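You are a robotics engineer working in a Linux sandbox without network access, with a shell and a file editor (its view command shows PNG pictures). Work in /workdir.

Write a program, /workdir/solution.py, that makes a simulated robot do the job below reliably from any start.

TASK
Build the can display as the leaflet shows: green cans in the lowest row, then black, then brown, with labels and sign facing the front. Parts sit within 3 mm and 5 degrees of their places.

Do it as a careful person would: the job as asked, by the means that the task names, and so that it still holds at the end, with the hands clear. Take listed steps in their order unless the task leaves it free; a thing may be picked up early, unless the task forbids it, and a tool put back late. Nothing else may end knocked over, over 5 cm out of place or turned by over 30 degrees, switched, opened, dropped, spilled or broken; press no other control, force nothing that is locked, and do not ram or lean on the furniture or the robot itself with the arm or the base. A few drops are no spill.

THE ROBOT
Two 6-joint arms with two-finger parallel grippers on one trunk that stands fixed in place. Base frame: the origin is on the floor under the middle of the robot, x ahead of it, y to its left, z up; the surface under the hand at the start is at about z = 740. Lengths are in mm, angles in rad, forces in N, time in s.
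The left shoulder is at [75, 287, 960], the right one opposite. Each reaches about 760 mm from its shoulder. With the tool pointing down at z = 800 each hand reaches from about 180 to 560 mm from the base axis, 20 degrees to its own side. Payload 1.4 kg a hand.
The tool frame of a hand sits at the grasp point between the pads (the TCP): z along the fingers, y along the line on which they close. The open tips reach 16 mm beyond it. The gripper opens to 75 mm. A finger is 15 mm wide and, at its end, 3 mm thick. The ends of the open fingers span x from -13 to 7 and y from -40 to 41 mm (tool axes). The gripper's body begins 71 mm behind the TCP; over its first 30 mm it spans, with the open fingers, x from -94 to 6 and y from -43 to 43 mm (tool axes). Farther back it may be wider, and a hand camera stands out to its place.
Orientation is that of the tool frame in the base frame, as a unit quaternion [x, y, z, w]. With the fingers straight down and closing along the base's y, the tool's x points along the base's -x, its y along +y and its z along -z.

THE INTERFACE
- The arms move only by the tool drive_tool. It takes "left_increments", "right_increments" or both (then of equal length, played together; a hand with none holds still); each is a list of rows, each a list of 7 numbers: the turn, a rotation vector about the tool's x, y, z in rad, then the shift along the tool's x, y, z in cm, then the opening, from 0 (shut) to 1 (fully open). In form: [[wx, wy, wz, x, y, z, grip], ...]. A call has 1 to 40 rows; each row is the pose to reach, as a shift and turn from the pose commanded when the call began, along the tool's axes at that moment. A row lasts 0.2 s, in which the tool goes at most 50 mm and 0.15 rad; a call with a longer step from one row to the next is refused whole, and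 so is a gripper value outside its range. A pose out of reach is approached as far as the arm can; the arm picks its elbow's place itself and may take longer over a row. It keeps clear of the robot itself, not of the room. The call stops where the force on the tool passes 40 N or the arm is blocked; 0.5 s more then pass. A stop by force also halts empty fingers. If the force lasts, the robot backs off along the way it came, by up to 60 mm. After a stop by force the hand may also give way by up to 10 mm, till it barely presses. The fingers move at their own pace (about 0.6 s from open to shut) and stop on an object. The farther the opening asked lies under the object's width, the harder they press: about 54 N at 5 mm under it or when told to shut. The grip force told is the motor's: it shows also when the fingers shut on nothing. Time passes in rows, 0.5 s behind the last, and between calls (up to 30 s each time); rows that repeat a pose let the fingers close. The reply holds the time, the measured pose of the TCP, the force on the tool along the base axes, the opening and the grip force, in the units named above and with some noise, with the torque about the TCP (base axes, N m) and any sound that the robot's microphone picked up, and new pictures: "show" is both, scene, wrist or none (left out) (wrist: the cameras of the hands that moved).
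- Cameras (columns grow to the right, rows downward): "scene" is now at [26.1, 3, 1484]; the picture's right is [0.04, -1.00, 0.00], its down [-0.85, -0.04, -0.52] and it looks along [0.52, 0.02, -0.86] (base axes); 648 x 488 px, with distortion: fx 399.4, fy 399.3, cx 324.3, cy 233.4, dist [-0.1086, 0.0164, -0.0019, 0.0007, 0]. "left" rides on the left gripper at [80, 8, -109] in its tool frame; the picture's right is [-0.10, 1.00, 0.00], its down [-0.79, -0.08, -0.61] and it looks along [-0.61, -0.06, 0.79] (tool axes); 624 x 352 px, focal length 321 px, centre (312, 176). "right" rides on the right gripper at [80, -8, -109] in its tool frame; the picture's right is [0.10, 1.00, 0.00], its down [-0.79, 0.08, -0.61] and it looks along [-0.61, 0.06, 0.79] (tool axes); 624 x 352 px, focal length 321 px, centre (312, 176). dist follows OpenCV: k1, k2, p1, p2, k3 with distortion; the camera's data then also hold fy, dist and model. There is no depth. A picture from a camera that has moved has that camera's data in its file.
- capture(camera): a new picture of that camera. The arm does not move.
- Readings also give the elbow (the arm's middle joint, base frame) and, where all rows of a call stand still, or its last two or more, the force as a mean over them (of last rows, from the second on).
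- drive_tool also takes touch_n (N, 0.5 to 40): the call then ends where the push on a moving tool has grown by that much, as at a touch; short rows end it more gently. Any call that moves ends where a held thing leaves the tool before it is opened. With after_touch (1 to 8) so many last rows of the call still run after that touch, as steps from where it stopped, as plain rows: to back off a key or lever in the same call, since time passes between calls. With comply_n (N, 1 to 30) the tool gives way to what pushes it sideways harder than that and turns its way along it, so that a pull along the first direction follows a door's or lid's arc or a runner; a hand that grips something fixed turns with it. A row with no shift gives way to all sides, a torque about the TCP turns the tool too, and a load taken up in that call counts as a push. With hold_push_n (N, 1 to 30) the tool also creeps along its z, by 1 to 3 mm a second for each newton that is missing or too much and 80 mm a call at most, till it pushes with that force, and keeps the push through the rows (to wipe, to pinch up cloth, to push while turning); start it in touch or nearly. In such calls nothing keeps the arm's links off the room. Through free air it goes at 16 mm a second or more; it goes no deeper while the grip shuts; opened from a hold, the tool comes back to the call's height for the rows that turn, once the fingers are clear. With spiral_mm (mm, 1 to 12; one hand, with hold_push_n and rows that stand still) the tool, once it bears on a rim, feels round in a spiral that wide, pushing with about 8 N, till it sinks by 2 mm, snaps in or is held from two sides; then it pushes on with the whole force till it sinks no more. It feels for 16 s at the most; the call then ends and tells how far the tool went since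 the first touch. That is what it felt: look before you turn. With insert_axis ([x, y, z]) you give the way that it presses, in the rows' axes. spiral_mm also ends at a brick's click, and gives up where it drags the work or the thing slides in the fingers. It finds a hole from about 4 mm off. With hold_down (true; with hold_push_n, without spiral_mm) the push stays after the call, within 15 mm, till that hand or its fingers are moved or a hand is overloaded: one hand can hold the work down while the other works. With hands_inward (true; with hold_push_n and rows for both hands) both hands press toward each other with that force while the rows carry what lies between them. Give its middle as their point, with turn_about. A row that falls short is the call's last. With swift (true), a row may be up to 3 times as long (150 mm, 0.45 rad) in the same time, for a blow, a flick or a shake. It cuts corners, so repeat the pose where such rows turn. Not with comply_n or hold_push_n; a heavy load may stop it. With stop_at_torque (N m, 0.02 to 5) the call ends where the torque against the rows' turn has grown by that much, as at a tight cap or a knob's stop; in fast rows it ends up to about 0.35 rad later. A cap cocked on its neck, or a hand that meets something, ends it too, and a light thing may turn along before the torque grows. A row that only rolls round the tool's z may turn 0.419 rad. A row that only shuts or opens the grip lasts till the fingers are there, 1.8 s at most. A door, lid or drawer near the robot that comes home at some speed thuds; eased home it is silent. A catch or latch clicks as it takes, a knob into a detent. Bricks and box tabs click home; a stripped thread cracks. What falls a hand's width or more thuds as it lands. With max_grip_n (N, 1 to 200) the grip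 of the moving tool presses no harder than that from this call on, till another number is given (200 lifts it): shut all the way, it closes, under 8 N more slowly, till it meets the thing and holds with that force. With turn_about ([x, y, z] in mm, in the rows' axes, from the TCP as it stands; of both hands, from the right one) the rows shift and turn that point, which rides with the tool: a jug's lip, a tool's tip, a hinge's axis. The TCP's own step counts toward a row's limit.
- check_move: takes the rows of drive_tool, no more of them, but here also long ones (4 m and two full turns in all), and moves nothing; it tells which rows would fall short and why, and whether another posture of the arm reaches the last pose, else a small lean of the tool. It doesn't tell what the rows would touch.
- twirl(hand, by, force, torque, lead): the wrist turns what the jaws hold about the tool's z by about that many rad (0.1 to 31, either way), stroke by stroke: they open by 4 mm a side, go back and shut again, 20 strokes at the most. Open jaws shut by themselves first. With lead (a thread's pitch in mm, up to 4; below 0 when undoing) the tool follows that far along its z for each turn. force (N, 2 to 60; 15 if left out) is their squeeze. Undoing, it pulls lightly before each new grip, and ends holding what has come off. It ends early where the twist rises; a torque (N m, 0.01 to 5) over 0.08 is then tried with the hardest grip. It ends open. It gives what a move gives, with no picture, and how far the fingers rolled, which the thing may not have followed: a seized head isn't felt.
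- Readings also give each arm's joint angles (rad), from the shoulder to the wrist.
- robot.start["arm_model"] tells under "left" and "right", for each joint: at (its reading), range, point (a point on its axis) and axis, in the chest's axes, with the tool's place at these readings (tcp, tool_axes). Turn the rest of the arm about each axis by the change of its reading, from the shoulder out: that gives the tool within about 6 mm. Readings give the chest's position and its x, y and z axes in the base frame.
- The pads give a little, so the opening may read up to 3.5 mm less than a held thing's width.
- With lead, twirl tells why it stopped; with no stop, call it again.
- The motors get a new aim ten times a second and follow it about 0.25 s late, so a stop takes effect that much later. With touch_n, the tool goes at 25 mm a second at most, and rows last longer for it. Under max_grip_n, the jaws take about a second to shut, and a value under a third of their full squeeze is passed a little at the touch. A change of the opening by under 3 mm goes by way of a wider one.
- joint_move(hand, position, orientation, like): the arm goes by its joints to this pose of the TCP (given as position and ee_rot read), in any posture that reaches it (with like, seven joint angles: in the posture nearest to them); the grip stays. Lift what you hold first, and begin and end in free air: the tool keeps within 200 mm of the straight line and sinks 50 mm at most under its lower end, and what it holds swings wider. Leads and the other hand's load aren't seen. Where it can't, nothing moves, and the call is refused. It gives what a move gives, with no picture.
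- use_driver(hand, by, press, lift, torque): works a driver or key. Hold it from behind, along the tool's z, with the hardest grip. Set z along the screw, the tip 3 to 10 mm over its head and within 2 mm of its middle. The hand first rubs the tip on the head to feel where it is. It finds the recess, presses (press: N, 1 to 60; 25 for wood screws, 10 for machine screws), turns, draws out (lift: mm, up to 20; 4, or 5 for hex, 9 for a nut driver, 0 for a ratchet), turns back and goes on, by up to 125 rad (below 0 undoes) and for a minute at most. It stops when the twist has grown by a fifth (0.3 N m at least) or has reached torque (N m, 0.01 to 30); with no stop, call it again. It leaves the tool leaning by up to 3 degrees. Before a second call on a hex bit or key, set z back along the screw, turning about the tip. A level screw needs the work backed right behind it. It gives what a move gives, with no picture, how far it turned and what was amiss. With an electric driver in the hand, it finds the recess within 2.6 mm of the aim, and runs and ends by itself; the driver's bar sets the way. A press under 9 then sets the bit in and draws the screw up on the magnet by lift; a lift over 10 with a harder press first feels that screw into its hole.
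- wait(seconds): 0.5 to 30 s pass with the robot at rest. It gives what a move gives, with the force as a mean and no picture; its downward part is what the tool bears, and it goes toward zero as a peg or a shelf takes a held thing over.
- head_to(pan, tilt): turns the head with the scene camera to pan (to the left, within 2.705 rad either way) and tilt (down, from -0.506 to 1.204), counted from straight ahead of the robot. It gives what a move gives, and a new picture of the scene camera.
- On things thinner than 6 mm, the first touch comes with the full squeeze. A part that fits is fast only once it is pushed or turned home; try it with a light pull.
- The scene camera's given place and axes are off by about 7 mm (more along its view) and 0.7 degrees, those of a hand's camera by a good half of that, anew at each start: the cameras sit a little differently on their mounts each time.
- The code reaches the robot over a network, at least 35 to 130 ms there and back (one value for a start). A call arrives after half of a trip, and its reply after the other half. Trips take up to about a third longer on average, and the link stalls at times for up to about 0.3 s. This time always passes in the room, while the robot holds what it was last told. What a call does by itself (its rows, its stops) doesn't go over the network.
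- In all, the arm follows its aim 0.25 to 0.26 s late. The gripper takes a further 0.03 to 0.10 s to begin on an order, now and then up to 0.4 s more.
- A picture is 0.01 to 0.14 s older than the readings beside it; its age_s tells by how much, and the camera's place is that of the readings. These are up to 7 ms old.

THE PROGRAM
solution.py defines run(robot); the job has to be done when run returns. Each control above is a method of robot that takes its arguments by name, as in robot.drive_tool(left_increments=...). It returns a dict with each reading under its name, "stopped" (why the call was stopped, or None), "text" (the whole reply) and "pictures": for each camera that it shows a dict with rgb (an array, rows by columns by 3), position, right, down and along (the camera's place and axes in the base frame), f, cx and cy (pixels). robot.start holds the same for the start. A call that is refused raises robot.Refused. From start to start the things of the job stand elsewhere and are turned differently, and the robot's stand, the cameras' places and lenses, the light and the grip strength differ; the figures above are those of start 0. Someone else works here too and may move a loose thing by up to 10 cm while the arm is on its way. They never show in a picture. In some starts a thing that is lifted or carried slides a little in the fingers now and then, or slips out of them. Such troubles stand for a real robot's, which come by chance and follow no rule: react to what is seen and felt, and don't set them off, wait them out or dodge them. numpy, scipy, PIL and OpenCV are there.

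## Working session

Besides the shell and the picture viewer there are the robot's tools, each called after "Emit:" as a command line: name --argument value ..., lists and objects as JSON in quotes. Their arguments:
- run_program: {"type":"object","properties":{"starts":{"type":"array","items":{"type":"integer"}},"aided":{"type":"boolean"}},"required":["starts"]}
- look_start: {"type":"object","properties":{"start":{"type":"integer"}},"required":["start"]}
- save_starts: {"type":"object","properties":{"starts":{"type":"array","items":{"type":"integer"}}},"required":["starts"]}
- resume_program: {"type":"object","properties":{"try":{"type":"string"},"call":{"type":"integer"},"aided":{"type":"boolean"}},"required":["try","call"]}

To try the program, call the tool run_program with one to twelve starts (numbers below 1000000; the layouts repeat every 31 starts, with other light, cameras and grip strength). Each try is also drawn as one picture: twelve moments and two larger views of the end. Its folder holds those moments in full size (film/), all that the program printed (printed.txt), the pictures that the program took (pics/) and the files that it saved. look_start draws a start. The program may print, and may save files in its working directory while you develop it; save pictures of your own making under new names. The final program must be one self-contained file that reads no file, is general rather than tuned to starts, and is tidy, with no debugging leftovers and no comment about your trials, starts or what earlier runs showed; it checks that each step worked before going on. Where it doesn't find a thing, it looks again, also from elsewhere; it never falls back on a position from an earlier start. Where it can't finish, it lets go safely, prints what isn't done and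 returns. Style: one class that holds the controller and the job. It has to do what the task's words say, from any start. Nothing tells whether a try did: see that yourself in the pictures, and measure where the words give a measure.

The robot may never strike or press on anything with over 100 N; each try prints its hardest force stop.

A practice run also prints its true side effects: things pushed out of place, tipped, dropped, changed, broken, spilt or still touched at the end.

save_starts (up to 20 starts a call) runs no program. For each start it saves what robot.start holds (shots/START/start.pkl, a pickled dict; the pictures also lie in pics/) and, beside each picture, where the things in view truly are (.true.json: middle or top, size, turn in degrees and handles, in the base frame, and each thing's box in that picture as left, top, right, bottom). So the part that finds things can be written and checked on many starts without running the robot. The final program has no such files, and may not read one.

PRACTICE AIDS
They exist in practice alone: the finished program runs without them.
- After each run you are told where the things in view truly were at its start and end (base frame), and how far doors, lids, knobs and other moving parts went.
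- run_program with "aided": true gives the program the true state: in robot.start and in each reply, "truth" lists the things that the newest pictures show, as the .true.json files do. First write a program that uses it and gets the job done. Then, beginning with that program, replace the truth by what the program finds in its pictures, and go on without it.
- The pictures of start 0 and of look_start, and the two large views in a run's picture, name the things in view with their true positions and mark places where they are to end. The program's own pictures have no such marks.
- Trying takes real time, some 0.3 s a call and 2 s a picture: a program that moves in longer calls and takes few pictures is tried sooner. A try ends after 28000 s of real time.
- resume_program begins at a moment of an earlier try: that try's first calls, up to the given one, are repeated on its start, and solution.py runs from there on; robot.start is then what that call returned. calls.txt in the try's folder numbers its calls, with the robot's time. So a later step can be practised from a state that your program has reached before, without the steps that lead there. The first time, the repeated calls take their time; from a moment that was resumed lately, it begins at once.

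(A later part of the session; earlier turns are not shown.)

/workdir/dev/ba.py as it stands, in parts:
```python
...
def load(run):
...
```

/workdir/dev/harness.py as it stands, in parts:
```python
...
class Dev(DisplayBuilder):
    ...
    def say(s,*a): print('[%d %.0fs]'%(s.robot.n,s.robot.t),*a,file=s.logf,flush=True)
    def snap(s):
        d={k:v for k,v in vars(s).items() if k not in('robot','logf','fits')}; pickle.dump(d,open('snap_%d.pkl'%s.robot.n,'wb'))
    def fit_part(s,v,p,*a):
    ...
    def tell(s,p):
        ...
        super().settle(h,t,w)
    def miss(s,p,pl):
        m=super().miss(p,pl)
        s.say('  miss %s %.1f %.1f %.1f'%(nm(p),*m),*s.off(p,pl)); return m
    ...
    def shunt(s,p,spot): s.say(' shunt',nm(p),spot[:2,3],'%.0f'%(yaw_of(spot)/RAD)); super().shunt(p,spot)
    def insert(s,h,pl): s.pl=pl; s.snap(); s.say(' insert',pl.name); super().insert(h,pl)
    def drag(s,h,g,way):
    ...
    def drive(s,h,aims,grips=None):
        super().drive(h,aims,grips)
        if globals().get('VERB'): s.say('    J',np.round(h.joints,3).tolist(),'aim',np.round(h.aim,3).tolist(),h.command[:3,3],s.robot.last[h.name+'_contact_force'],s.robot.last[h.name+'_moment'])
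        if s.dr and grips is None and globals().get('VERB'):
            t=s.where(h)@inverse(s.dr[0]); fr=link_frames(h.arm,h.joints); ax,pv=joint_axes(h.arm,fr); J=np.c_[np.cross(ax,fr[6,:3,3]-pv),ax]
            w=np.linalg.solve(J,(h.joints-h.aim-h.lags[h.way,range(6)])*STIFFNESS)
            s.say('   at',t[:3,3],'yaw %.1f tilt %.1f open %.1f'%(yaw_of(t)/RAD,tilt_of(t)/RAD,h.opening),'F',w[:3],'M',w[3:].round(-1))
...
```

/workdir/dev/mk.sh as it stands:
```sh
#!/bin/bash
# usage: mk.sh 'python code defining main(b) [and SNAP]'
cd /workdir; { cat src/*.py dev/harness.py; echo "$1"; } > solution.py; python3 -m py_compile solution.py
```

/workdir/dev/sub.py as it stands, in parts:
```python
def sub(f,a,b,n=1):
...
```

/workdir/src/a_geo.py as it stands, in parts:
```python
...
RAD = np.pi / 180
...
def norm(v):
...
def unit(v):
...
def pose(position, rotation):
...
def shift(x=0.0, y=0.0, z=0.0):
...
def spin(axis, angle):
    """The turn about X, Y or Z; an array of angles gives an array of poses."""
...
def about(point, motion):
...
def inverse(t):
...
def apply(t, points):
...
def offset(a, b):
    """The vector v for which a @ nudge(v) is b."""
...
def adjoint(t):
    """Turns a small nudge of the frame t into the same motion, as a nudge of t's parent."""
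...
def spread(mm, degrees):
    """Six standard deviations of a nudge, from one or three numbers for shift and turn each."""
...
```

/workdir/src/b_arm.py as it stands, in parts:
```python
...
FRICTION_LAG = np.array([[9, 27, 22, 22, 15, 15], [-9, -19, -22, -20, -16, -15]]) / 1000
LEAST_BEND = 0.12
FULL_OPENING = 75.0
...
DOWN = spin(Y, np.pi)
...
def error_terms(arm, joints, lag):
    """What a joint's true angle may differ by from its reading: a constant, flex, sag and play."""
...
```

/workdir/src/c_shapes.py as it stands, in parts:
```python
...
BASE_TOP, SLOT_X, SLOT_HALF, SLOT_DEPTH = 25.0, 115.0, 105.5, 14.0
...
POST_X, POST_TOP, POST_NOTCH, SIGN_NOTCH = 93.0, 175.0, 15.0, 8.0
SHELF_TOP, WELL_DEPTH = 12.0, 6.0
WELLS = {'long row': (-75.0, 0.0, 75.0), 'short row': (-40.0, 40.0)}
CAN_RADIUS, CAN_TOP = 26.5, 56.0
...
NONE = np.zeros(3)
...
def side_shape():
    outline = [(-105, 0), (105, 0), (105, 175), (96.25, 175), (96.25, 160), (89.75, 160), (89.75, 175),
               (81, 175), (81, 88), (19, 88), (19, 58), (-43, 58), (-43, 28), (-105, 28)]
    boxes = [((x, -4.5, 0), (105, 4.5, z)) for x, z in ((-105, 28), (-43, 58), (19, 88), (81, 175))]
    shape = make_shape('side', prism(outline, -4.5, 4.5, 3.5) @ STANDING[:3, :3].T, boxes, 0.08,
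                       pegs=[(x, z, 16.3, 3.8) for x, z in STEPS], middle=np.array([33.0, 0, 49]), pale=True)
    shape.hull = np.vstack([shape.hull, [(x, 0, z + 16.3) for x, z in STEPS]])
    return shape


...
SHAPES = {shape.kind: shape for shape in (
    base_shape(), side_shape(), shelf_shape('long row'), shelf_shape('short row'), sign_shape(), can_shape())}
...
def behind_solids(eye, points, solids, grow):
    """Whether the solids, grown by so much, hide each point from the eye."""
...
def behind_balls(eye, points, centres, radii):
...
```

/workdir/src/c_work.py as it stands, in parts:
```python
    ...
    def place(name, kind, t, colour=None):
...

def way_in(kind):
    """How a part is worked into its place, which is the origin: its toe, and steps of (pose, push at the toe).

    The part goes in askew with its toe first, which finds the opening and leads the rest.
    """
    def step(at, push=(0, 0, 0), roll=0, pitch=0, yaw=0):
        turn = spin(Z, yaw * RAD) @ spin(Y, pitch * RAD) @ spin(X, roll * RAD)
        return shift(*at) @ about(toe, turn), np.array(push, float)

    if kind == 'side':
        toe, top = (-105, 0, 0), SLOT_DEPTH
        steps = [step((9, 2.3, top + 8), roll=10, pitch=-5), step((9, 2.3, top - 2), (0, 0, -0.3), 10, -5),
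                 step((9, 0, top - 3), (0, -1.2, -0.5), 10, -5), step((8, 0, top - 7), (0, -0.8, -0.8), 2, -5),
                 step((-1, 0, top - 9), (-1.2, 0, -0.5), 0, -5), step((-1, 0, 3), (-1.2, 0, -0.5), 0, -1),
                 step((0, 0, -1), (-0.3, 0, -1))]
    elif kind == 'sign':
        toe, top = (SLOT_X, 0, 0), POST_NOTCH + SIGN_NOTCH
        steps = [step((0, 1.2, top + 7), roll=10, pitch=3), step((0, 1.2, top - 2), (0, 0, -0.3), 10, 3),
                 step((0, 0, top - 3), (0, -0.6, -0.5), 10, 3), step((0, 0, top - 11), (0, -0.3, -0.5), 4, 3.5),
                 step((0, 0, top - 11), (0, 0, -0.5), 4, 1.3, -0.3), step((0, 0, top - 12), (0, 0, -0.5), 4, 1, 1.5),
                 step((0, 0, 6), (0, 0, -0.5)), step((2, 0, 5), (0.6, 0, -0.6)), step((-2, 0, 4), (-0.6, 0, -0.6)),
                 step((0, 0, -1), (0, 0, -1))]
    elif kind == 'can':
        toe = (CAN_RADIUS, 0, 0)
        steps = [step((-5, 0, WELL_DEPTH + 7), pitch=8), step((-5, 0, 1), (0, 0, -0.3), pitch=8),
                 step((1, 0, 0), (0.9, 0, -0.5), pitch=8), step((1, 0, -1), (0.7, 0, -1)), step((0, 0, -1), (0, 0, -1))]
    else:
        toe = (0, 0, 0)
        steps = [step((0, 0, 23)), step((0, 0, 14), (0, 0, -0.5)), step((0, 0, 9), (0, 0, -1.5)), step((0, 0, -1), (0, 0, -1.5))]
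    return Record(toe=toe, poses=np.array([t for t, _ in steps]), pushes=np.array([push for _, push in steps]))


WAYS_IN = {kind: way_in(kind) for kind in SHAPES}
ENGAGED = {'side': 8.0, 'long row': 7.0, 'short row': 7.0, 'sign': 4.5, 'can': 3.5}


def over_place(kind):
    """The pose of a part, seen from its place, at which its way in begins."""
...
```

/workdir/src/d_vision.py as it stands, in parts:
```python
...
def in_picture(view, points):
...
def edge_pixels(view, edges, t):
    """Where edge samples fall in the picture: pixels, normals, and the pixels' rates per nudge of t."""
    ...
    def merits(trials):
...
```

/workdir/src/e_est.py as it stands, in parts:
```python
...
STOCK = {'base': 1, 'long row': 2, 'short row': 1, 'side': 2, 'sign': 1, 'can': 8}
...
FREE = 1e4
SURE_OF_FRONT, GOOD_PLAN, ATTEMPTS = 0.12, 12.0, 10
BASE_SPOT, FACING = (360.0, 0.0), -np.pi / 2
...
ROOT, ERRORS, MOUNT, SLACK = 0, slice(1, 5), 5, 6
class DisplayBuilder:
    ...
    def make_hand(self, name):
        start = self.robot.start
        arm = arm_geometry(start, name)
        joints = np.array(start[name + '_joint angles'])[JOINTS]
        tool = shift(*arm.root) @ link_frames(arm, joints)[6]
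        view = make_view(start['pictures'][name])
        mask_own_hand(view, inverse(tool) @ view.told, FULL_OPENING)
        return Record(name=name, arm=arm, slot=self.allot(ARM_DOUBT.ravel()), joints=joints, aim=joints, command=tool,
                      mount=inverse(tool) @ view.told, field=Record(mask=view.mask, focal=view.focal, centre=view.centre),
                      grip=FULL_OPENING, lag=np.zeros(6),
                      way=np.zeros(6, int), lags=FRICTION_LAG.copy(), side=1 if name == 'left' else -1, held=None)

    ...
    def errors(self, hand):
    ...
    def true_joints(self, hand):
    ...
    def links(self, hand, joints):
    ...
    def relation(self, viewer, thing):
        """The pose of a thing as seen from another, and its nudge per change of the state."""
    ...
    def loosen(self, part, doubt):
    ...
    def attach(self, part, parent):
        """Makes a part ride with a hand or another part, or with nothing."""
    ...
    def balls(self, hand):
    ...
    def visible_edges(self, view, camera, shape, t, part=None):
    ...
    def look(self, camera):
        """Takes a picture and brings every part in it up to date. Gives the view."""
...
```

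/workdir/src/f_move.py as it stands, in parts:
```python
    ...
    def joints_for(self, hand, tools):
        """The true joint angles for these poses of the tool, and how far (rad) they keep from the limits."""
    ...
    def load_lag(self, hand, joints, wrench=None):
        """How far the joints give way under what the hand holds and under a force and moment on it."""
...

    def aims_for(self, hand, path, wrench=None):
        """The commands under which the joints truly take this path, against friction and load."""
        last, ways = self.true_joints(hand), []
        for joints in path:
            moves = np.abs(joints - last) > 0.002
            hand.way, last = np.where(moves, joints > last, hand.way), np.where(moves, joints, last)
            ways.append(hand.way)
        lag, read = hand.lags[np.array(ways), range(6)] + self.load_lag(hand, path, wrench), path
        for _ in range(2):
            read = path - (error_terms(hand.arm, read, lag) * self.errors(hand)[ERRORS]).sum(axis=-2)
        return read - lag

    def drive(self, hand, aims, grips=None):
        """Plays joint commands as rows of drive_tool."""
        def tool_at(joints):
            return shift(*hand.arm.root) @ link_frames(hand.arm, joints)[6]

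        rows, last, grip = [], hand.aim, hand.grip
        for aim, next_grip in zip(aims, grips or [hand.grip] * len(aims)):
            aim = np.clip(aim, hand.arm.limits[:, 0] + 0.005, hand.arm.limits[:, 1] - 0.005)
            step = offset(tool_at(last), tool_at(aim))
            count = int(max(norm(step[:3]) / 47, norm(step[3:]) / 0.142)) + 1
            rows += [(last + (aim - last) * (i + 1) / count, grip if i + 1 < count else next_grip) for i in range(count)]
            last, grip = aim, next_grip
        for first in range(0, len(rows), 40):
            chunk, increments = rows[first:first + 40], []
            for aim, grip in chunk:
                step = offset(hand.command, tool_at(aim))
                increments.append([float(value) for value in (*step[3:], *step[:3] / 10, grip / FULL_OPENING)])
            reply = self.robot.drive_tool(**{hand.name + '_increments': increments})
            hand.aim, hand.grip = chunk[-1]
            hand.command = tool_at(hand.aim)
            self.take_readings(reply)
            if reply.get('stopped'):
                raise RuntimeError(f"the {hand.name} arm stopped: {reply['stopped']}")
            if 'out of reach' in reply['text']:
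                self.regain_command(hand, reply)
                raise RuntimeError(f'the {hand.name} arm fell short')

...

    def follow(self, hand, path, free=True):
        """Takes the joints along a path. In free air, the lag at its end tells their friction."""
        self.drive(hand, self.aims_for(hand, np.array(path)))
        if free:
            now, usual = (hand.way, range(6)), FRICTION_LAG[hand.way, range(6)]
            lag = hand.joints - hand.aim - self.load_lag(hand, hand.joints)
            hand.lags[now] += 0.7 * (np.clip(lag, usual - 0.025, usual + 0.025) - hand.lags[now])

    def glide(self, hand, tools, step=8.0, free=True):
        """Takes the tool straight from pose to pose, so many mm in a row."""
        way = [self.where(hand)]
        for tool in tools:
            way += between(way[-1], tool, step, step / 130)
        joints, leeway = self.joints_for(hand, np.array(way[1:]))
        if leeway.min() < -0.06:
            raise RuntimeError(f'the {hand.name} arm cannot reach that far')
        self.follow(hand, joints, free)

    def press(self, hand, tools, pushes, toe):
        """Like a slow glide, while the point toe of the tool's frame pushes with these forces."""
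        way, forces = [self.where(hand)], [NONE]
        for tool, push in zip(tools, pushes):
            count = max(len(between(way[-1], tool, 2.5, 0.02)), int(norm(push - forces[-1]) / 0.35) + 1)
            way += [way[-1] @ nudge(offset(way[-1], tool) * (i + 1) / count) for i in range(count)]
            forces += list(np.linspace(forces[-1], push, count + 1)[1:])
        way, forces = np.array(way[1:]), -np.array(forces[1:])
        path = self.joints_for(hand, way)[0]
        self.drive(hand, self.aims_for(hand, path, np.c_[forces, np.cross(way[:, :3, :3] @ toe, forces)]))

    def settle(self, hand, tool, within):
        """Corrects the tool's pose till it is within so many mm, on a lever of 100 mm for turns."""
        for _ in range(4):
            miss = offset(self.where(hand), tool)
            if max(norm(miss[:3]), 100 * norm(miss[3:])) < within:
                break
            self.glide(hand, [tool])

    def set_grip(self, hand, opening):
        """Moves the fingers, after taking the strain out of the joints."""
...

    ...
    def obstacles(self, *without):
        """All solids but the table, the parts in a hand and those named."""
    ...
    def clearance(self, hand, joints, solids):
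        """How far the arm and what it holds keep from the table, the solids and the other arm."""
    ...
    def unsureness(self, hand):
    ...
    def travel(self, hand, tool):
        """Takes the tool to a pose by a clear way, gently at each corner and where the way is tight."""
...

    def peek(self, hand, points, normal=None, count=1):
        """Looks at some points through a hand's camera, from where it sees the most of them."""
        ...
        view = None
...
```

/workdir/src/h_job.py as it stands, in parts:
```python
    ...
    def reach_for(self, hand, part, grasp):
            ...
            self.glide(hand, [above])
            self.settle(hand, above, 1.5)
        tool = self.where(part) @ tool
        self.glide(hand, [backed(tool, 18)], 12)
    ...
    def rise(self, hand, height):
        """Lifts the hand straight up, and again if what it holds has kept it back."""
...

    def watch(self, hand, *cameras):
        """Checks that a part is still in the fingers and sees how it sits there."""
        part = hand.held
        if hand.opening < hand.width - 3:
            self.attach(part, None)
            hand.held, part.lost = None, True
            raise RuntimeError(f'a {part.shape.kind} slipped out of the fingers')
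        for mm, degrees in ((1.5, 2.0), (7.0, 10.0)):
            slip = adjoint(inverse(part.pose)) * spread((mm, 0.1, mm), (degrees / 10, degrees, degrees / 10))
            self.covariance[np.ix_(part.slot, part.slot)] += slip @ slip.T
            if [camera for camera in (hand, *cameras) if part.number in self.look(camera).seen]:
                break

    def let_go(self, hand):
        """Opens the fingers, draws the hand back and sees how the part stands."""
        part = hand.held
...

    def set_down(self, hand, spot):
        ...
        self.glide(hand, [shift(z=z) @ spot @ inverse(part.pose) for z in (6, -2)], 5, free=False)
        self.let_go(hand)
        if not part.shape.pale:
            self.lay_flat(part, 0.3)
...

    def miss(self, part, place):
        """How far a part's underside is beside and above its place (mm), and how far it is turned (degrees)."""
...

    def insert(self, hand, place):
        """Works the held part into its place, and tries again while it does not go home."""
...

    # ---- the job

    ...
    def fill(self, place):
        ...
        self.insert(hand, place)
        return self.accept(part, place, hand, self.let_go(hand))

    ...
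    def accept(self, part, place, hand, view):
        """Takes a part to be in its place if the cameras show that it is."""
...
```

```bash
cd /workdir; cp -r src src_bak1; cat > /tmp/ed.py <<'E'
import sys,re; sys.path.insert(0,'dev')
from sub import sub
def cut(f,a,b,new):
    s=open(f).read(); i=s.index(a); j=s.index(b,i) if b else len(s); open(f,'w').write(s[:i]+new+s[j:])
cut('src/c_work.py','def way_in(kind):',None,'''def way_in(kind):
    """How a part is worked into its place, which is the origin.

    It comes askew with its toe first, which finds the opening and leads the rest. The first step
    is where it would touch the rim. Each step is a pose, a push at the toe, and a height that the
    toe must then be under. The weights tell how much each shift and turn matters at the touch.
    """
    def step(at, push=(0, 0, 0), roll=0, pitch=0, under=np.inf):
        return shift(*at) @ about(toe, spin(Y, pitch * RAD) @ spin(X, roll * RAD)), push, under

    if kind == 'side':
        toe, top, dive, weights, engaged = (-105, 0, 0), SLOT_DEPTH, 4, (0.3, 0.7, 1, 15, 25, 50), 8.0
        steps = [step((9, 2.3, top), (0, -1.2, 0), 12, -5), step((8, 0, top - 8), (0, -0.8, -0.5), 2, -5, top - 3),
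                 step((-1, 0, top - 9), (-1.2, 0, -0.5), 0, -5), step((-1, 0, 3), (-1.2, 0, -0.5), 0, -1),
                 step((0, 0, -1), (-0.3, 0, -1))]
    elif kind == 'sign':
        toe, top, dive, weights, engaged = (0, 0, 0), POST_NOTCH, 5, (1, 0.5, 1, 15, 70, 80), 4.5
        steps = [step((0, 1.5, top + SIGN_NOTCH), roll=12, under=top + SIGN_NOTCH - 2), step((0, 2.5, top - 3), roll=12),
                 step((0, 2.5, top - 3), (0, -1.3, -0.5), 12), step((0, 0, top - 8), (0, -0.9, -1), 3, under=top - 3),
                 step((0, 0, -1), (0, 0, -1))]
    elif kind == 'can':
        toe, dive, weights, engaged = (CAN_RADIUS, 0, 0), 3, (0.5, 0.8, 1, 15, 15, 25), 3.5
        steps = [step((-4, 0, 3), (0.9, 0, 0), pitch=8), step((1, 0, -1), (0.7, 0, -1)), step((0, 0, -1), (0, 0, -1))]
    else:
        toe, top, dive, weights, engaged = (0, 0, 0), PEG_HEIGHT, 7, (0.8, 1, 1, 15, 35, 115), 7.0
        steps = [step((0, 0, top), under=top - 2), step((0, 0, top - 9), (0, 0, -0.7), under=top - 4), step((0, 0, -1), (0, 0, -1.5))]
    poses, pushes, heights = (np.array(column, float) for column in zip(*steps))
    return Record(toe=toe, dive=dive, weights=np.array(weights), engaged=engaged, poses=poses, pushes=pushes, heights=heights)


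WAYS_IN = {kind: way_in(kind) for kind in SHAPES}


def over_place(kind):
    """The pose of a part, seen from its place, at which its way in begins."""
    return shift(0, 0 if kind == 'side' else -14, 22) @ WAYS_IN[kind].poses[0]
''')
sub('src/c_shapes.py',"SHELF_TOP, WELL_DEPTH = 12.0, 6.0","SHELF_TOP, WELL_DEPTH, PEG_HEIGHT = 12.0, 6.0, 16.3")
sub('src/c_shapes.py',"(x, z, 16.3, 3.8)","(x, z, PEG_HEIGHT, 3.8)")
sub('src/c_shapes.py',"z + 16.3)","z + PEG_HEIGHT)")
sub('src/b_arm.py',"LEAST_BEND = 0.12","SCATTER = np.array([2.0, 0.0, 5.0, 3.0, 3.0, 2.5]) / 1000\nSHOULDER, STILL = 1, 2\nLEAST_BEND = 0.12")
cut('src/f_move.py','    def aims_for(','    def drive(','''    def aims_for(self, hand, path, wrench=None):
        """The commands under which the joints truly take this path, against friction and load.

        A joint is led by its friction while it moves. Till then it is left in the middle of its dead band.
        """
        give = self.load_lag(hand, path, wrench)
        last, hand.way, ways = self.true_joints(hand), np.full(6, STILL), []
        for joints in path - give + self.load_lag(hand, path):
            moves = np.abs(joints - last) > 0.002
            hand.way, last = np.where(moves, joints > last, hand.way), np.where(moves, joints, last)
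            ways.append(hand.way)
        lag, read = np.vstack([hand.lags, hand.lags.mean(axis=0)])[np.array(ways), range(6)] + give, path
        for _ in range(2):
            read = path - (error_terms(hand.arm, read, lag) * self.errors(hand)[ERRORS]).sum(axis=-2)
        return read - lag

''')
cut('src/f_move.py','    def follow(','    def glide(','''    def follow(self, hand, path, free=True):
        """Takes the joints along a path and lets them come to rest. In free air, their lag tells their friction."""
        aims = self.aims_for(hand, np.array(path))
        moved = np.flatnonzero(hand.way != STILL)
        ways, rest = (hand.way[moved], moved), aims[-1].copy()
        rest[moved] += (hand.lags - hand.lags.mean(axis=0))[ways]
        self.drive(hand, [*aims, *[aims[-1]] * 3, rest])
        if free:
            lag = (hand.joints - aims[-1] - self.load_lag(hand, hand.joints))[moved]
            surprise = np.clip(lag, FRICTION_LAG[ways] - 0.035, FRICTION_LAG[ways] + 0.035) - hand.lags[ways]
            hand.lags[:, moved] += 0.2 * surprise
            hand.lags[ways] += 0.45 * surprise

''')
cut('src/f_move.py','    def press(','    def set_grip(','''    def line_up(self, hand, tool, toe, weights, height=0.0):
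        """Brings the tool this high over a pose, so that the shoulder joint alone would lower it through that pose.

        The joints stick and slip, so each correction moves as few of them as will do. Gives the
        joints at the pose, and how far the shoulder joint turns for a mm of descent.
        """
        for attempt in range(9):
            now = self.true_joints(hand)
            tools = self.links(hand, now + np.vstack([np.zeros(6), np.eye(6) / 1000]))[:, 6] @ toe
            miss, *moved = (weights * offset(tool @ toe, t) for t in tools)
            rates, sink = 1000 * (np.array(moved) - miss).T, np.eye(6)[SHOULDER] / 1000 / (tools[0] - tools[1 + SHOULDER])[Z, 3]
            options = []
            for used in product(*[(1,) if joint == SHOULDER else (0, 1) for joint in range(6)]):
                step = -np.linalg.lstsq(rates * used, miss, rcond=None)[0] * used
                scatter = np.delete(rates, Z, axis=0) * used * SCATTER
                options.append((((miss + rates @ step) ** 2).sum() + (scatter ** 2).sum() + 0.1 * sum(used), step))
            step = min(options, key=lambda option: option[0])[1]
            left = step[SHOULDER] / sink[SHOULDER]
            if abs(left - height) > 5 and attempt < 6:
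                path = np.linspace(now, self.joints_for(hand, tool)[0] - height * sink, int(abs(left - height) / 6) + 3)[1:]
            elif np.count_nonzero(step) > 1 and attempt < 8:
                step = np.sign(step) * np.maximum(np.abs(step), 0.0021)
                path = [now + step * (np.arange(6) != SHOULDER)]
            else:
                return now + left * sink, sink
            self.follow(hand, path)

    def slow_stages(self, hand, stops, pushes, toe):
        """The commands for each slow move to a posture, in which the point toe of the tool comes to push like this."""
        stops, pushes = np.vstack([self.true_joints(hand), stops]), np.vstack([NONE, pushes])
        marks = self.marks(hand, stops)
        rows = np.maximum(norm(np.diff(marks, axis=0)).max(axis=1) / 3.5, norm(np.diff(pushes, axis=0)) / 0.35).astype(int) + 1
        path, forces = (np.vstack([np.linspace(a, b, count + 1)[1:] for a, b, count in zip(ends, ends[1:], rows)])
                        for ends in (stops, -pushes))
        moments = np.cross(self.links(hand, path)[:, 6, :3, :3] @ toe, forces)
        return np.split(self.aims_for(hand, path, np.c_[forces, moments]), np.cumsum(rows)[:-1])

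''')
cut('src/f_move.py','    def peek(',None,'''    def viewpoints(self, hand, middle):
        """Free poses of a hand from which its camera looks at a point, and its joints there."""
        heading = np.arctan2(*(middle - hand.arm.root)[1::-1])
        sight = hand.mount[:3, :3] @ unit((0, -0.2, 1))
        tools = np.array([shift(*middle) @ spin(Z, heading + turn * RAD) @ spin(Y, -tilt * RAD) @ DOWN
                          @ shift(*-hand.mount[:3, 3] - far * sight)
                          for turn in range(-100, 101, 20) for tilt in range(-30, 50, 15) for far in (260, 330, 400)])
        joints, leeway = self.joints_for(hand, tools)
        usable = (leeway > 0.05) & (self.clearance(hand, joints, self.obstacles()) > 30 + min(self.unsureness(hand), 25))
        return tools[usable], joints[usable]

    def peek(self, hand, points, normal=None, count=1):
        """Looks at some points through a hand's camera, from where it sees the most of them."""
        (tools, joints), solids = self.viewpoints(hand, points.mean(axis=0)), self.obstacles()
        merits, (centres, radii) = np.zeros(len(tools)), self.balls(self.other(hand))
        for i, camera in enumerate(tools @ hand.mount):
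            eye = camera[:3, 3]
            shown = in_picture(hand.field, apply(inverse(camera), points))
            shown &= ~behind_solids(eye, points, solids, -1) & ~behind_balls(eye, points, centres, radii)
            facing = 1.0 if normal is None else np.maximum(unit(eye - points) @ normal - 0.2, 0)
            merits[i] = np.mean(shown * facing / np.sqrt(norm(eye - points)))
        merits *= self.random.uniform(0.85, 1, len(tools)) / (1 + 0.15 * joints[:, 5] ** 2)
        view = None
        for _ in range(count if merits.any() else 0):
            away = norm(self.marks(hand, joints) - self.marks(hand, hand.joints[None])).max(axis=1)
            best = tools[np.argmax(merits / (1 + away / 1500))]
            self.travel(hand, best)
            view = self.look(hand)
            merits *= np.minimum(norm(tools[:, :3, :3] - best[:3, :3]).max(axis=1), 0.5)
        return view

    def take_post(self, hand, part):
        """Puts a hand where its camera will tell best how a part lies to the base."""
        t, field = self.where(part), Record(parent=hand, **vars(hand.field))
        others = [other for other in self.known(*STOCK) if other is not part and (other is self.base or other.place)]
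        known = inverse(4 * self.doubt(self.base, part) + np.diag(spread(1, 0.5) ** 2))

        def information(camera, thing):
            where = self.where(thing)
            edges = self.visible_edges(field, camera, thing.shape, where, thing)
            _, normals, rates = edge_pixels(field, edges, inverse(camera) @ where)
            rates = np.einsum('ni,nij->nj', normals, rates) @ adjoint(inverse(where) @ t)
            return rates.T @ rates / max(2, len(edges) / 30) * (len(edges) > 30)

        def error(tool):
            own, rest = (inverse(sum(information(tool @ hand.mount, thing) for thing in things) + np.diag(doubt ** -2))
                         for things, doubt in (([part], spread(50, 30)), (others, spread(3, 0.7))))
            return np.diag(inverse(inverse(own + rest) + known)) @ (1, 1, 1, 3000, 8000, 8000)

        tools, joints = self.viewpoints(hand, apply(t, part.shape.middle * (1, 1, 0.5)))
        some = self.random.permutation(len(tools))[:50]
        if len(some):
            self.travel(hand, tools[min(some, key=lambda i: error(tools[i]) * (1 + 0.1 * joints[i, 5] ** 2))])
''')
sub('src/h_job.py',"            self.settle(hand, above, 1.5)\n","            self.line_up(hand, above, shift(), np.array([0.3, 0.8, 0.3, 20, 10, 20]))\n")
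cut('src/h_job.py','    def watch(','    def let_go(','''    def watch(self, hand, *cameras):
        """Checks that a part is still in the fingers and sees how it sits there, first through these cameras."""
        part = hand.held
        if hand.opening < hand.width - 3:
            self.attach(part, None)
            hand.held, part.lost = None, True
            raise RuntimeError(f'a {part.shape.kind} slipped out of the fingers')
        for mm, degrees in ((1.0, 1.2), (7.0, 10.0)):
            slip = adjoint(inverse(part.pose)) * spread((mm, 0.1, mm), (degrees / 10, degrees, degrees / 10))
            self.covariance[np.ix_(part.slot, part.slot)] += slip @ slip.T
            views = [self.look(camera) for camera in (*cameras, hand)]
            if any(part.number in view.seen for view in views) and part.number not in views[0].missed:
                break

''')
cut('src/h_job.py','    def insert(','    # ---- the job','''    def work_in(self, hand, place, stray):
        """One try at the way into a place. Tells whether the toe went down as far as it should."""
        part, way = hand.held, WAYS_IN[place.kind]
        for looks in (True, False):
            goal, toe = self.where(place.parent) @ place.pose, part.pose @ shift(*way.toe)
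            tools = goal @ stray @ way.poses @ inverse(part.pose)
            touch, sink = self.line_up(hand, tools[0], toe, way.weights, 10.0)
            if looks:
                self.watch(hand, self.other(hand))
        stops = np.vstack([[touch + way.dive * sink] * 2, self.joints_for(hand, tools[1:])[0]])
        stages = self.slow_stages(hand, stops, np.vstack([NONE, way.pushes @ goal[:3, :3].T]), toe[:3, 3])
        for aims, height in zip(stages, [np.inf, *way.heights]):
            self.drive(hand, aims)
            if (inverse(goal) @ self.where(hand) @ toe)[Z, 3] > height:
                return False
        return True

    def insert(self, hand, place):
        """Works the held part into its place, watched by the other hand, and tries again while it does not go home."""
        part, way, other = hand.held, WAYS_IN[place.kind], self.other(hand)
        over = self.where(place.parent) @ place.pose @ over_place(place.kind)
        self.travel(hand, over @ inverse(part.pose))
        self.take_post(other, part)
        self.watch(hand, other)
        for attempt in range(TRIES):
            went_down = self.work_in(hand, place, shift(*self.random.normal(0, min(0.2 * attempt, 1.2), 2)))
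            self.loosen(self.base, spread((0.2, 0.2, 0), (0, 0, 0.05)))
            if went_down:
                self.watch(hand, other)
                beside, above, _ = self.miss(part, place)
                if beside < 5 and above < way.engaged:
                    return
            self.rise(hand, over[Z, 3] - self.where(part)[Z, 3])
        raise RuntimeError(f'the {place.name} did not go in')

''')
sub('src/e_est.py',"SURE_OF_FRONT, GOOD_PLAN, ATTEMPTS = 0.12, 12.0, 10","SURE_OF_FRONT, GOOD_PLAN, ATTEMPTS, TRIES = 0.12, 12.0, 10, 12")
sub('src/h_job.py',"        return self.accept(part, place, hand, self.let_go(hand))","        self.let_go(hand)\n        return self.accept(part, place, hand, self.look(self.other(hand)))")
sub('src/e_est.py',"                      way=np.zeros(6, int), lags","                      way=np.full(6, STILL), lags")
# harness
cut('dev/harness.py','    def settle(','    def miss(','''    def line_up(s,h,tool,toe,w,height=0.):
        n=s.robot.n; r=super().line_up(h,tool,toe,w,height); v=offset(tool@toe,s.links(h,r[0])[6]@toe)
        if height: s.say('   lined',s.robot.n-n,v[:3],v[3:]/RAD,s.tell(h.held).partition('TRUE')[2])
        return r
    def work_in(s,h,pl,stray):
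        while True:
            s.tr=[]; s.wk=(h,pl); r=super().work_in(h,pl,stray); s.wk=None; s.say('  work',r,*s.tr[-len(WAYS_IN[pl.kind].poses)-1:],s.tell(h.held).partition('TRUE')[2])
            return r
    wk=None
    def slow_stages(s,*a):
        s.tr=[]; return super().slow_stages(*a)
    def take_post(s,h,p):
        t=time.process_time(); super().take_post(h,p); s.say('  post',(s.where(h)@h.mount)[:3,3]-s.where(p)[:3,3],'cpu %.1f'%(time.process_time()-t))
''')
cut('dev/harness.py','    def press(','    def let_go(','')
sub('dev/harness.py',"        super().drive(h,aims,grips)\n","        super().drive(h,aims,grips)\n        if s.wk: s.tr.append('(%.1f %.1f %.1f)'%tuple(apply(inverse(s.wk[1].pose)@s.relation(s.wk[1].parent,h.held)[0],WAYS_IN[s.wk[1].kind].toe)-WAYS_IN[s.wk[1].kind].toe))\n")
sub('dev/harness.py',"s.say(' insert',pl.name); super().insert(h,pl)","""s.say(' insert',pl.name); super().insert(h,pl); s.again(h,pl)
    def again(s,h,pl):
        for i in range(globals().get('REPEAT',{}).get(pl.name,0)):
            s.rise(h,(s.where(pl.parent)@pl.pose@over_place(pl.kind))[Z,3]-s.where(h.held)[Z,3]); s.say(' again')
            for k in range(TRIES):
                if s.work_in(h,pl,shift(*s.random.normal(0,.2*k,2))):
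                    s.watch(h,s.other(h)); m=s.miss(h.held,pl)
                    if m[0]<5 and m[1]<WAYS_IN[pl.kind].engaged: break
                s.rise(h,(s.where(pl.parent)@pl.pose@over_place(pl.kind))[Z,3]-s.where(h.held)[Z,3])""")
sub('dev/harness.py',"not in('robot','logf','fits')","not in('robot','logf','fits','wk','tr')",2)
E
cat dev/sub.py; python3 /tmp/ed.py; grep -n "settle\|ENGAGED\|self.press" src/*.py; sed -i 's/^    def miss(s,p,pl):$/    def work_in(s,h,pl,stray): s.glide(h,[s.where(pl.parent)@pl.pose@t@inverse(h.held.pose) for t in WAYS_IN[pl.kind].poses]); return True\n    def line_up(s,*a): pass\n    def miss(s,p,pl):/' dev/fake.py; OMP_NUM_THREADS=1 python3 dev/fake.py 14 1 7
```

```text
def sub(f,a,b,n=1):
    f='/workdir/src/'+f if '/' not in f else f
    s=open(f).read(); assert s.count(a)>=1,(f,a); assert n==0 or s.count(a)==n,(f,a,s.count(a)); open(f,'w').write(s.replace(a,b))
1 OK 24s cpu, 429 s, 132 looks: | R:si1/35$3 | R:si2/35$3 | L:lo3/0$1 | L:lo7/0$1 | L:sh11/10$2 | R:si14/30$5 | R:ca12/30$3 | R:ca13/30$3 | R:ca10/20$2 | R:ca9/30$3 | R:ca8/10$3 | R:ca4/10$2 | R:ca5/10$2 | [shunt(610,-350)>(503,-365) R:ca6/20$2] R:ca6/10$2
7 OK 28s cpu, 535 s, 147 looks: | R:si1/35$3 | R:si2/35$3 | L:lo7/0$1 | L:lo3/0$2 | L:sh11/10$1 | R:si14/25$3 | R:ca13/30$3 | R:ca12/30$3 | R:ca10/20$2 | R:ca9/20$3 | [shunt(214,-474)>(228,-466) R:ca8/10$2] R:ca8/20$3 | [shunt(334,-461)>(335,-462) R:ca5/10$1] R:ca5/10$3 | [shunt(558,-311)>(509,-325) R:ca6/10$1] R:ca6/10$4 | [shunt(235,-366)>(239,-369) R:ca4/10$2] R:ca4/10$4
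```

```bash
cd /workdir; dev/mk.sh "ATTEMPTS=3; TRIES=6; REPEAT={'left side':1,'lowest shelf':1,'top shelf':1,'sign':2}
def main(b): b.survey(); b.persist(b.set_base); [b.persist(b.fill,p) for p in b.places[:8]]"
```

```text
(no output)
```

Emit:
run_program --starts '[1,7,6,11]' --aided true

```text
start 1: the program ran to its end; ended at 246 s after 137 calls; force stops 0; side effects: cd side0 is still touched; picture: runs/026_start1/film.png
truly, at the start (base frame, mm): display base middle [380.0, -2.0, 752.0], turned -90.0 degrees; stepped side middle [523.0, -192.0, 835.0], turned 2.0 degrees; stepped side middle [525.0, -237.0, 835.0], turned 2.0 degrees; three-well shelf middle [326.0, 309.0, 746.0], turned -91.0 degrees; slim sweet corn tuna can middle [345.0, -257.0, 768.0], turned -143.0 degrees; slim sweet corn tuna can middle [388.0, -437.0, 768.0], turned -65.0 degrees; slim sweet corn tuna can middle [610.0, -350.0, 768.0], turned -18.0 degrees; three-well shelf middle [419.0, 303.0, 746.0], turned -94.0 degrees; slim hot pepper tuna can middle [283.0, -469.0, 768.0], turned -145.0 degrees; slim hot pepper tuna can middle [487.0, -353.0, 768.0], turned -47.0 degrees; slim hot pepper tuna can middle [556.0, -447.0, 768.0], turned -128.0 degrees; two-well shelf middle [552.0, 295.0, 746.0], turned -81.0 degrees; slim sweet pepper tuna can middle [398.0, -354.0, 768.0], turned -29.0 degrees; slim sweet pepper tuna can middle [471.0, -437.0, 768.0], turned -125.0 degrees; header sign middle [527.0, -282.0, 778.0], turned -178.0 degrees; tuna fillet tin middle [290.0, -580.0, 753.0], turned -87.0 degrees
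truly, at the end (base frame, mm): display base middle [380.0, -2.0, 752.0], turned -90.0 degrees; stepped side middle [377.0, 110.0, 854.0], turned -1.0 degrees; stepped side middle [526.0, -238.0, 835.0], turned 3.0 degrees; three-well shelf middle [326.0, 309.0, 746.0], turned -91.0 degrees; slim sweet corn tuna can middle [345.0, -257.0, 768.0], turned -143.0 degrees; slim sweet corn tuna can middle [388.0, -437.0, 768.0], turned -65.0 degrees; slim sweet corn tuna can middle [610.0, -350.0, 768.0], turned -18.0 degrees; three-well shelf middle [419.0, 303.0, 746.0], turned -94.0 degrees; slim hot pepper tuna can middle [283.0, -469.0, 768.0], turned -145.0 degrees; slim hot pepper tuna can middle [487.0, -353.0, 768.0], turned -47.0 degrees; slim hot pepper tuna can middle [556.0, -447.0, 768.0], turned -128.0 degrees; two-well shelf middle [552.0, 295.0, 746.0], turned -81.0 degrees; slim sweet pepper tuna can middle [398.0, -354.0, 768.0], turned -29.0 degrees; slim sweet pepper tuna can middle [471.0, -437.0, 768.0], turned -125.0 degrees; header sign middle [528.0, -283.0, 778.0], turned -177.0 degrees; panel rest middle [526.0, -238.0, 750.0], turned -87.0 degrees
[52] Setback: the right arm fell short
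[95] Setback: the right arm fell short
[137] Setback: the right arm fell short
     ~~~~~~~~~~~~~~~^^^^^^^^^
  File "solution.py", line 2111, in persist
    raise RuntimeError('too many attempts')
RuntimeError: too many attempts

calls 137 t 246.3 placed 0

start 7: the program ran to its end; ended at 32 s after 13 calls; force stops 0; side effects: none; picture: runs/026_start7/film.png
truly, at the start (base frame, mm): display base middle [344.0, 6.0, 752.0], turned -89.0 degrees; stepped side middle [362.0, -184.0, 835.0], turned 4.0 degrees; stepped side middle [365.0, -229.0, 835.0], turned 4.0 degrees; three-well shelf middle [234.0, 312.0, 746.0], turned -89.0 degrees; slim sweet corn tuna can middle [235.0, -366.0, 768.0], turned -88.0 degrees; slim sweet corn tuna can middle [334.0, -461.0, 768.0], turned -61.0 degrees; slim sweet corn tuna can middle [558.0, -311.0, 768.0], turned -47.0 degrees; three-well shelf middle [353.0, 324.0, 746.0], turned -90.0 degrees; slim hot pepper tuna can middle [214.0, -474.0, 768.0], turned 5.0 degrees; slim hot pepper tuna can middle [438.0, -349.0, 768.0], turned -49.0 degrees; slim hot pepper tuna can middle [571.0, -417.0, 768.0], turned -125.0 degrees; two-well shelf middle [464.0, 308.0, 746.0], turned -92.0 degrees; slim sweet pepper tuna can middle [331.0, -366.0, 768.0], turned -40.0 degrees; slim sweet pepper tuna can middle [430.0, -451.0, 768.0], turned -113.0 degrees; header sign middle [368.0, -274.0, 778.0], turned -176.0 degrees; panel rest middle [365.0, -229.0, 750.0], turned -86.0 degrees
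truly, at the end (base frame, mm): display base middle [344.0, 6.0, 752.0], turned -89.0 degrees; stepped side middle [362.0, -184.0, 835.0], turned 4.0 degrees; stepped side middle [365.0, -229.0, 835.0], turned 4.0 degrees; three-well shelf middle [234.0, 312.0, 746.0], turned -89.0 degrees; slim sweet corn tuna can middle [235.0, -366.0, 768.0], turned -88.0 degrees; slim sweet corn tuna can middle [334.0, -461.0, 768.0], turned -61.0 degrees; slim sweet corn tuna can middle [558.0, -311.0, 768.0], turned -47.0 degrees; three-well shelf middle [353.0, 324.0, 746.0], turned -90.0 degrees; slim hot pepper tuna can middle [214.0, -474.0, 768.0], turned 5.0 degrees; slim hot pepper tuna can middle [438.0, -349.0, 768.0], turned -49.0 degrees; slim hot pepper tuna can middle [571.0, -417.0, 768.0], turned -125.0 degrees; two-well shelf middle [464.0, 308.0, 746.0], turned -92.0 degrees; slim sweet pepper tuna can middle [331.0, -366.0, 768.0], turned -40.0 degrees; slim sweet pepper tuna can middle [430.0, -451.0, 768.0], turned -113.0 degrees; header sign middle [368.0, -274.0, 778.0], turned -176.0 degrees; panel rest middle [365.0, -229.0, 750.0], turned -86.0 degrees
^^^^^^^^^^
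  File "solution.py", line 1299, in drive
    raise RuntimeError(f'the {hand.name} arm fell short')
RuntimeError: the right arm fell short

calls 13 t 32.0 placed 0

start 6: the program ran to its end; ended at 294 s after 174 calls; force stops 0; side effects: cd side0 is still touched; picture: runs/026_start6/film.png
truly, at the start (base frame, mm): display base middle [378.0, 50.0, 752.0], turned -85.0 degrees; stepped side middle [435.0, -140.0, 835.0], turned 0.0 degrees; stepped side middle [435.0, -185.0, 835.0], turned 0.0 degrees; three-well shelf middle [299.0, 351.0, 746.0], turned 95.0 degrees; slim sweet corn tuna can middle [305.0, -305.0, 768.0], turned -125.0 degrees; slim sweet corn tuna can middle [390.0, -424.0, 768.0], turned -83.0 degrees; slim sweet corn tuna can middle [657.0, -297.0, 768.0], turned -25.0 degrees; three-well shelf middle [452.0, 340.0, 746.0], turned -91.0 degrees; slim hot pepper tuna can middle [305.0, -401.0, 768.0], turned -56.0 degrees; slim hot pepper tuna can middle [487.0, -309.0, 768.0], turned -15.0 degrees; slim hot pepper tuna can middle [654.0, -382.0, 768.0], turned -110.0 degrees; two-well shelf middle [650.0, 352.0, 746.0], turned -86.0 degrees; slim sweet pepper tuna can middle [388.0, -305.0, 768.0], turned -45.0 degrees; slim sweet pepper tuna can middle [512.0, -387.0, 768.0], turned -126.0 degrees; header sign middle [435.0, -230.0, 778.0], turned -180.0 degrees; tuna fillet tin middle [290.0, -530.0, 753.0], turned -87.0 degrees
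truly, at the end (base frame, mm): display base middle [360.0, 9.0, 752.0], turned -90.0 degrees; stepped side middle [362.0, 120.0, 854.0], turned -1.0 degrees; stepped side middle [437.0, -188.0, 835.0], turned 0.0 degrees; three-well shelf middle [299.0, 351.0, 746.0], turned 95.0 degrees; slim sweet corn tuna can middle [305.0, -305.0, 768.0], turned -125.0 degrees; slim sweet corn tuna can middle [390.0, -424.0, 768.0], turned -83.0 degrees; slim sweet corn tuna can middle [657.0, -297.0, 768.0], turned -25.0 degrees; three-well shelf middle [452.0, 340.0, 746.0], turned -91.0 degrees; slim hot pepper tuna can middle [305.0, -401.0, 768.0], turned -56.0 degrees; slim hot pepper tuna can middle [487.0, -309.0, 768.0], turned -15.0 degrees; slim hot pepper tuna can middle [654.0, -382.0, 768.0], turned -110.0 degrees; two-well shelf middle [650.0, 352.0, 746.0], turned -86.0 degrees; slim sweet pepper tuna can middle [388.0, -305.0, 768.0], turned -45.0 degrees; slim sweet pepper tuna can middle [512.0, -387.0, 768.0], turned -126.0 degrees; header sign middle [436.0, -233.0, 778.0], turned -180.0 degrees; can display leaflet middle [720.0, -16.0, 873.0], turned -85.0 degrees
[82] Setback: the right arm fell short
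[130] Setback: the right arm fell short
[174] Setback: the right arm fell short
     ~~~~~~~~~~~~~~~^^^^^^^^^
  File "solution.py", line 2111, in persist
    raise RuntimeError('too many attempts')
RuntimeError: too many attempts

calls 174 t 294.3 placed 0

start 11: the program ran to its end; ended at 339 s after 184 calls; force stops 0; side effects: cd side0 is still touched; picture: runs/026_start11/film.png
truly, at the start (base frame, mm): display base middle [374.0, 39.0, 752.0], turned -91.0 degrees; stepped side middle [503.0, -145.0, 835.0], turned -1.0 degrees; stepped side middle [502.0, -190.0, 835.0], turned -1.0 degrees; three-well shelf middle [294.0, 338.0, 746.0], turned -81.0 degrees; slim sweet corn tuna can middle [321.0, -181.0, 768.0], turned -99.0 degrees; slim sweet corn tuna can middle [279.0, -313.0, 768.0], turned -86.0 degrees; slim sweet corn tuna can middle [554.0, -305.0, 768.0], turned -45.0 degrees; three-well shelf middle [454.0, 329.0, 746.0], turned -95.0 degrees; slim hot pepper tuna can middle [303.0, -417.0, 768.0], turned 29.0 degrees; slim hot pepper tuna can middle [471.0, -305.0, 768.0], turned -45.0 degrees; slim hot pepper tuna can middle [670.0, -296.0, 768.0], turned -118.0 degrees; two-well shelf middle [604.0, 328.0, 746.0], turned 78.0 degrees; slim sweet pepper tuna can middle [381.0, -316.0, 768.0], turned -39.0 degrees; slim sweet pepper tuna can middle [444.0, -416.0, 768.0], turned -116.0 degrees; header sign middle [501.0, -235.0, 778.0], turned 179.0 degrees; panel rest middle [502.0, -190.0, 750.0], turned -91.0 degrees
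truly, at the end (base frame, mm): display base middle [374.0, 39.0, 752.0], turned -91.0 degrees; stepped side middle [376.0, 148.0, 859.0], turned -2.0 degrees; stepped side middle [503.0, -195.0, 835.0], turned -1.0 degrees; three-well shelf middle [294.0, 338.0, 746.0], turned -81.0 degrees; slim sweet corn tuna can middle [321.0, -181.0, 768.0], turned -99.0 degrees; slim sweet corn tuna can middle [279.0, -313.0, 768.0], turned -86.0 degrees; slim sweet corn tuna can middle [554.0, -305.0, 768.0], turned -45.0 degrees; three-well shelf middle [454.0, 329.0, 746.0], turned -95.0 degrees; slim hot pepper tuna can middle [303.0, -417.0, 768.0], turned 29.0 degrees; slim hot pepper tuna can middle [471.0, -305.0, 768.0], turned -45.0 degrees; slim hot pepper tuna can middle [670.0, -296.0, 768.0], turned -118.0 degrees; two-well shelf middle [604.0, 328.0, 746.0], turned 78.0 degrees; slim sweet pepper tuna can middle [381.0, -316.0, 768.0], turned -39.0 degrees; slim sweet pepper tuna can middle [444.0, -416.0, 768.0], turned -116.0 degrees; header sign middle [503.0, -241.0, 778.0], turned 179.0 degrees; panel rest middle [503.0, -196.0, 750.0], turned -91.0 degrees
[53] Setback: the right arm fell short
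[107] Setback: the right arm fell short
[184] Setback: the right arm fell short
     ~~~~~~~~~~~~~~~^^^^^^^^^
  File "solution.py", line 2111, in persist
    raise RuntimeError('too many attempts')
RuntimeError: too many attempts

calls 184 t 338.8 placed 0
```

```bash
cd /workdir; for r in 026_start1 026_start11; do sed 's/  */ /g' runs/$r/log.txt | cut -c1-330 | head -32; done; grep TEXT runs/026_start7/log.txt
```

```text
[28 66s] surveyed 15 room 206 462 base0:0.16 sign6:0.28 can7:0.61 can8:0.30 can9:0.09 can10:0.28 can11:0.65 can12:0.69 can13:0.35 can14:0.21 black brown green green green black brown black
[28 66s] STEP set_base
[29 66s] look scene 13 seen; shor3*0.28/1.00/6
[29 66s] STEP left side
[30 66s] look scene 13 seen; shor3*0.28/1.00/6
[30 66s] reach right side4 est [ 522. -186.3 748. ] yaw 2.4 tilt 0.1 TRUE [523.0, -192.0, 835.0] 2.0 0 z[748.0, 923.0] grasp 3 [33. 0. 70.] tilt 35
[37 84s] shut 8.3 off [ 0. -0.1 0.6] [-0.1 -0.1 -0. ]
[40 88s] insert left side
[42 99s] post [ 30.2 242.5 111.2] cpu 0.2
[45 102s] lined 1 [-0.5 0.6 -0.1] [ 0.2 -0.1 0. ] [383.0, 98.0, 868.0] 0.0 14 z[771.0, 964.0]
[47 102s] lined 0 [ 0.9 0. -0. ] [ 0.3 -0.3 -0.1] [383.0, 98.0, 868.0] 0.0 14 z[771.0, 964.0]
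[51 109s] TEXT right hand out of reach, approached as far as the arm can: row 3 (row 3: the arm would meet the other arm; short by 5.0 mm and 0.0 rad)
[52 110s] PRINT Setback: the right arm fell short
[52 110s] insert panel
[54 119s] post [-97.6 304.3 250.6] cpu 0.2
[57 122s] lined 1 [ 0.7 -0.2 0. ] [0.1 0.3 0.1] [528.0, -207.0, 867.0] 3.0 14 z[770.0, 963.0]
[60 125s] lined 1 [ 0.8 0.2 -0. ] [-0.1 0.3 -0.1] [529.0, -207.0, 867.0] 2.0 13 z[770.0, 964.0]
[66 134s] work True (7.5 2.0 10.5) (8.9 -4.0 9.2) (8.2 -4.2 5.9) (-23.9 -1.6 2.9) (-14.4 -2.6 6.0) (-0.5 -1.5 1.3) [523.0, -193.0, 836.0] 2.0 0 z[748.0, 924.0]
[68 134s] miss side4 1.0 1.8 0.6 [-0.7 0.1 0.9] [-0.2 0.5 -0.4] [524.0, -193.0, 836.0] 2.0 0 z[748.0, 924.0]
[71 138s] let go side4 est [ 517.7 -186.9 748. ] yaw 2.2 tilt 1.4 TRUE [523.0, -193.0, 835.0] 2.0 0 z[748.0, 923.0]
[72 138s] reach right side4 est [ 516.7 -187.2 748.5] yaw 2.2 tilt 1.1 TRUE [523.0, -193.0, 835.0] 2.0 0 z[748.0, 923.0] grasp 3 [33. 0. 70.] tilt 35
[79 153s] shut 8.3 off [-1.9 -0.1 -0.2] [ 0.1 -0.4 -0. ]
[81 155s] insert left side
[83 166s] post [-53.6 227.6 107.5] cpu 0.2
[88 172s] lined 3 [-0.9 -0.5 0.2] [-0.2 0.1 -0. ] [382.0, 98.0, 869.0] 0.0 14 z[772.0, 965.0]
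[90 172s] lined 0 [-1. -0.6 0.2] [-0.2 0.1 0. ] [382.0, 98.0, 869.0] 0.0 14 z[772.0, 965.0]
[94 178s] TEXT right hand out of reach, approached as far as the arm can: row 3 (row 3: the arm would meet the other arm; short by 6.0 mm and 0.017 rad)
[95 179s] PRINT Setback: the right arm fell short
[95 179s] insert panel
[97 188s] post [-94.8 304. 250.1] cpu 0.2
[101 193s] lined 2 [-1.4 0.5 0.1] [ 0.1 0.4 -0.1] [529.0, -209.0, 869.0] 2.0 13 z[773.0, 965.0]
[103 193s] lined 0 [-1.3 0.1 0.2] [-0. 0.5 -0.2] [529.0, -209.0, 869.0] 2.0 13 z[773.0, 965.0]
[28 68s] surveyed 15 room 208 515 base0:0.13 sign6:0.37 can7:0.29 can8:0.37 can9:0.94 can10:0.29 can11:0.71 can12:0.99 can13:1.02 can14:0.26 black green brown brown green black black green
[28 68s] STEP set_base
[29 68s] STEP left side
[30 68s] reach right side5 est [ 505.2 -146.8 748. ] yaw -1.0 tilt 0.2 TRUE [503.0, -145.0, 835.0] -1.0 0 z[748.0, 923.0] grasp 3 [33. 0. 70.] tilt 35
[37 88s] shut 8.4 off [-2.6 -2.5 -1. ] [-0. -0.1 0.5]
[40 92s] insert left side
[42 104s] post [ 9. 239.3 108. ] cpu 0.2
[43 104s] look left 5 seen; side5:0.82/1.00/2 can11*0.45/1.00/0
[46 108s] lined 2 [ 0.3 -0.6 0.2] [-0.2 -0.4 -0.2] [379.0, 137.0, 868.0] -1.0 14 z[771.0, 965.0]
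[49 111s] lined 1 [-1.2 -0.2 0.1] [-0.2 -0.4 0.1] [376.0, 139.0, 869.0] -1.0 14 z[772.0, 965.0]
[52 116s] TEXT right hand out of reach, approached as far as the arm can: row 7 (row 7: the arm would meet the other arm; short by 3.0 mm and 0.052 rad)
[53 117s] PRINT Setback: the right arm fell short
[53 117s] insert panel
[55 126s] post [-101.3 278. 135.1] cpu 0.2
[61 134s] lined 4 [ 1. 0.2 -0.1] [ 0.7 -0.2 -0. ] [507.0, -166.0, 866.0] -2.0 14 z[769.0, 963.0]
[66 141s] lined 3 [ 0.1 -0.5 0.1] [ 0.2 -0.3 -0.3] [506.0, -167.0, 865.0] -2.0 14 z[768.0, 962.0]
[72 150s] work True (8.4 1.8 12.2) (8.7 -4.8 10.5) (3.8 -3.7 4.0) (-27.3 -2.4 5.0) (-17.5 -1.9 10.2) (-2.3 -1.3 3.6) [501.0, -149.0, 837.0] -1.0 1 z[748.0, 925.0]
[73 150s] look left 7 seen; side5:0.83/1.00/3
[74 150s] look right 3 seen; side4*0.50/0.12/16 side5:0.78/1.00/1
[74 150s] miss side5 2.8 2.0 0.6 [-2.7 0.3 1. ] [0.1 0.6 0.1] [502.0, -149.0, 836.0] -1.0 1 z[748.0, 925.0]
[77 156s] let go side5 est [ 503.3 -142.3 747.9] yaw -0.6 tilt 0.6 TRUE [501.0, -149.0, 835.0] -1.0 0 z[748.0, 923.0]
[78 156s] look scene 11 seen;
[78 156s] reach right side5 est [ 502.2 -143.3 748. ] yaw -0.4 tilt 0.9 TRUE [501.0, -149.0, 835.0] -1.0 0 z[748.0, 923.0] grasp 4 [33. 0. 70.] tilt 40
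[85 171s] shut 8.4 off [ 1.4 -1.2 0.8] [0.4 0.3 0.2]
[87 174s] look right 3 seen; side5*0.77/0.04/19
[88 174s] insert left side
[90 184s] post [ 9.9 241.8 109.4] cpu 0.2
[91 184s] look left 4 seen; side5*0.23/0.00/1
[92 184s] look right 2 seen; side5*0.53/0.02/1
[94 184s] look right 2 seen; side5*0.48/1.00/1
[98 193s] lined 4 [ 0.3 0.7 -0.2] [0.1 0.1 0.4] [378.0, 142.0, 870.0] -1.0 15 z[774.0, 965.0]
[100 193s] look right 2 seen; side5*0.54/0.01/6
[12 31s] TEXT right hand out of reach, approached as far as the arm can: row 7 (row 7: the arm would meet the robot's body; short by 13.0 mm and 0.052 rad)
```

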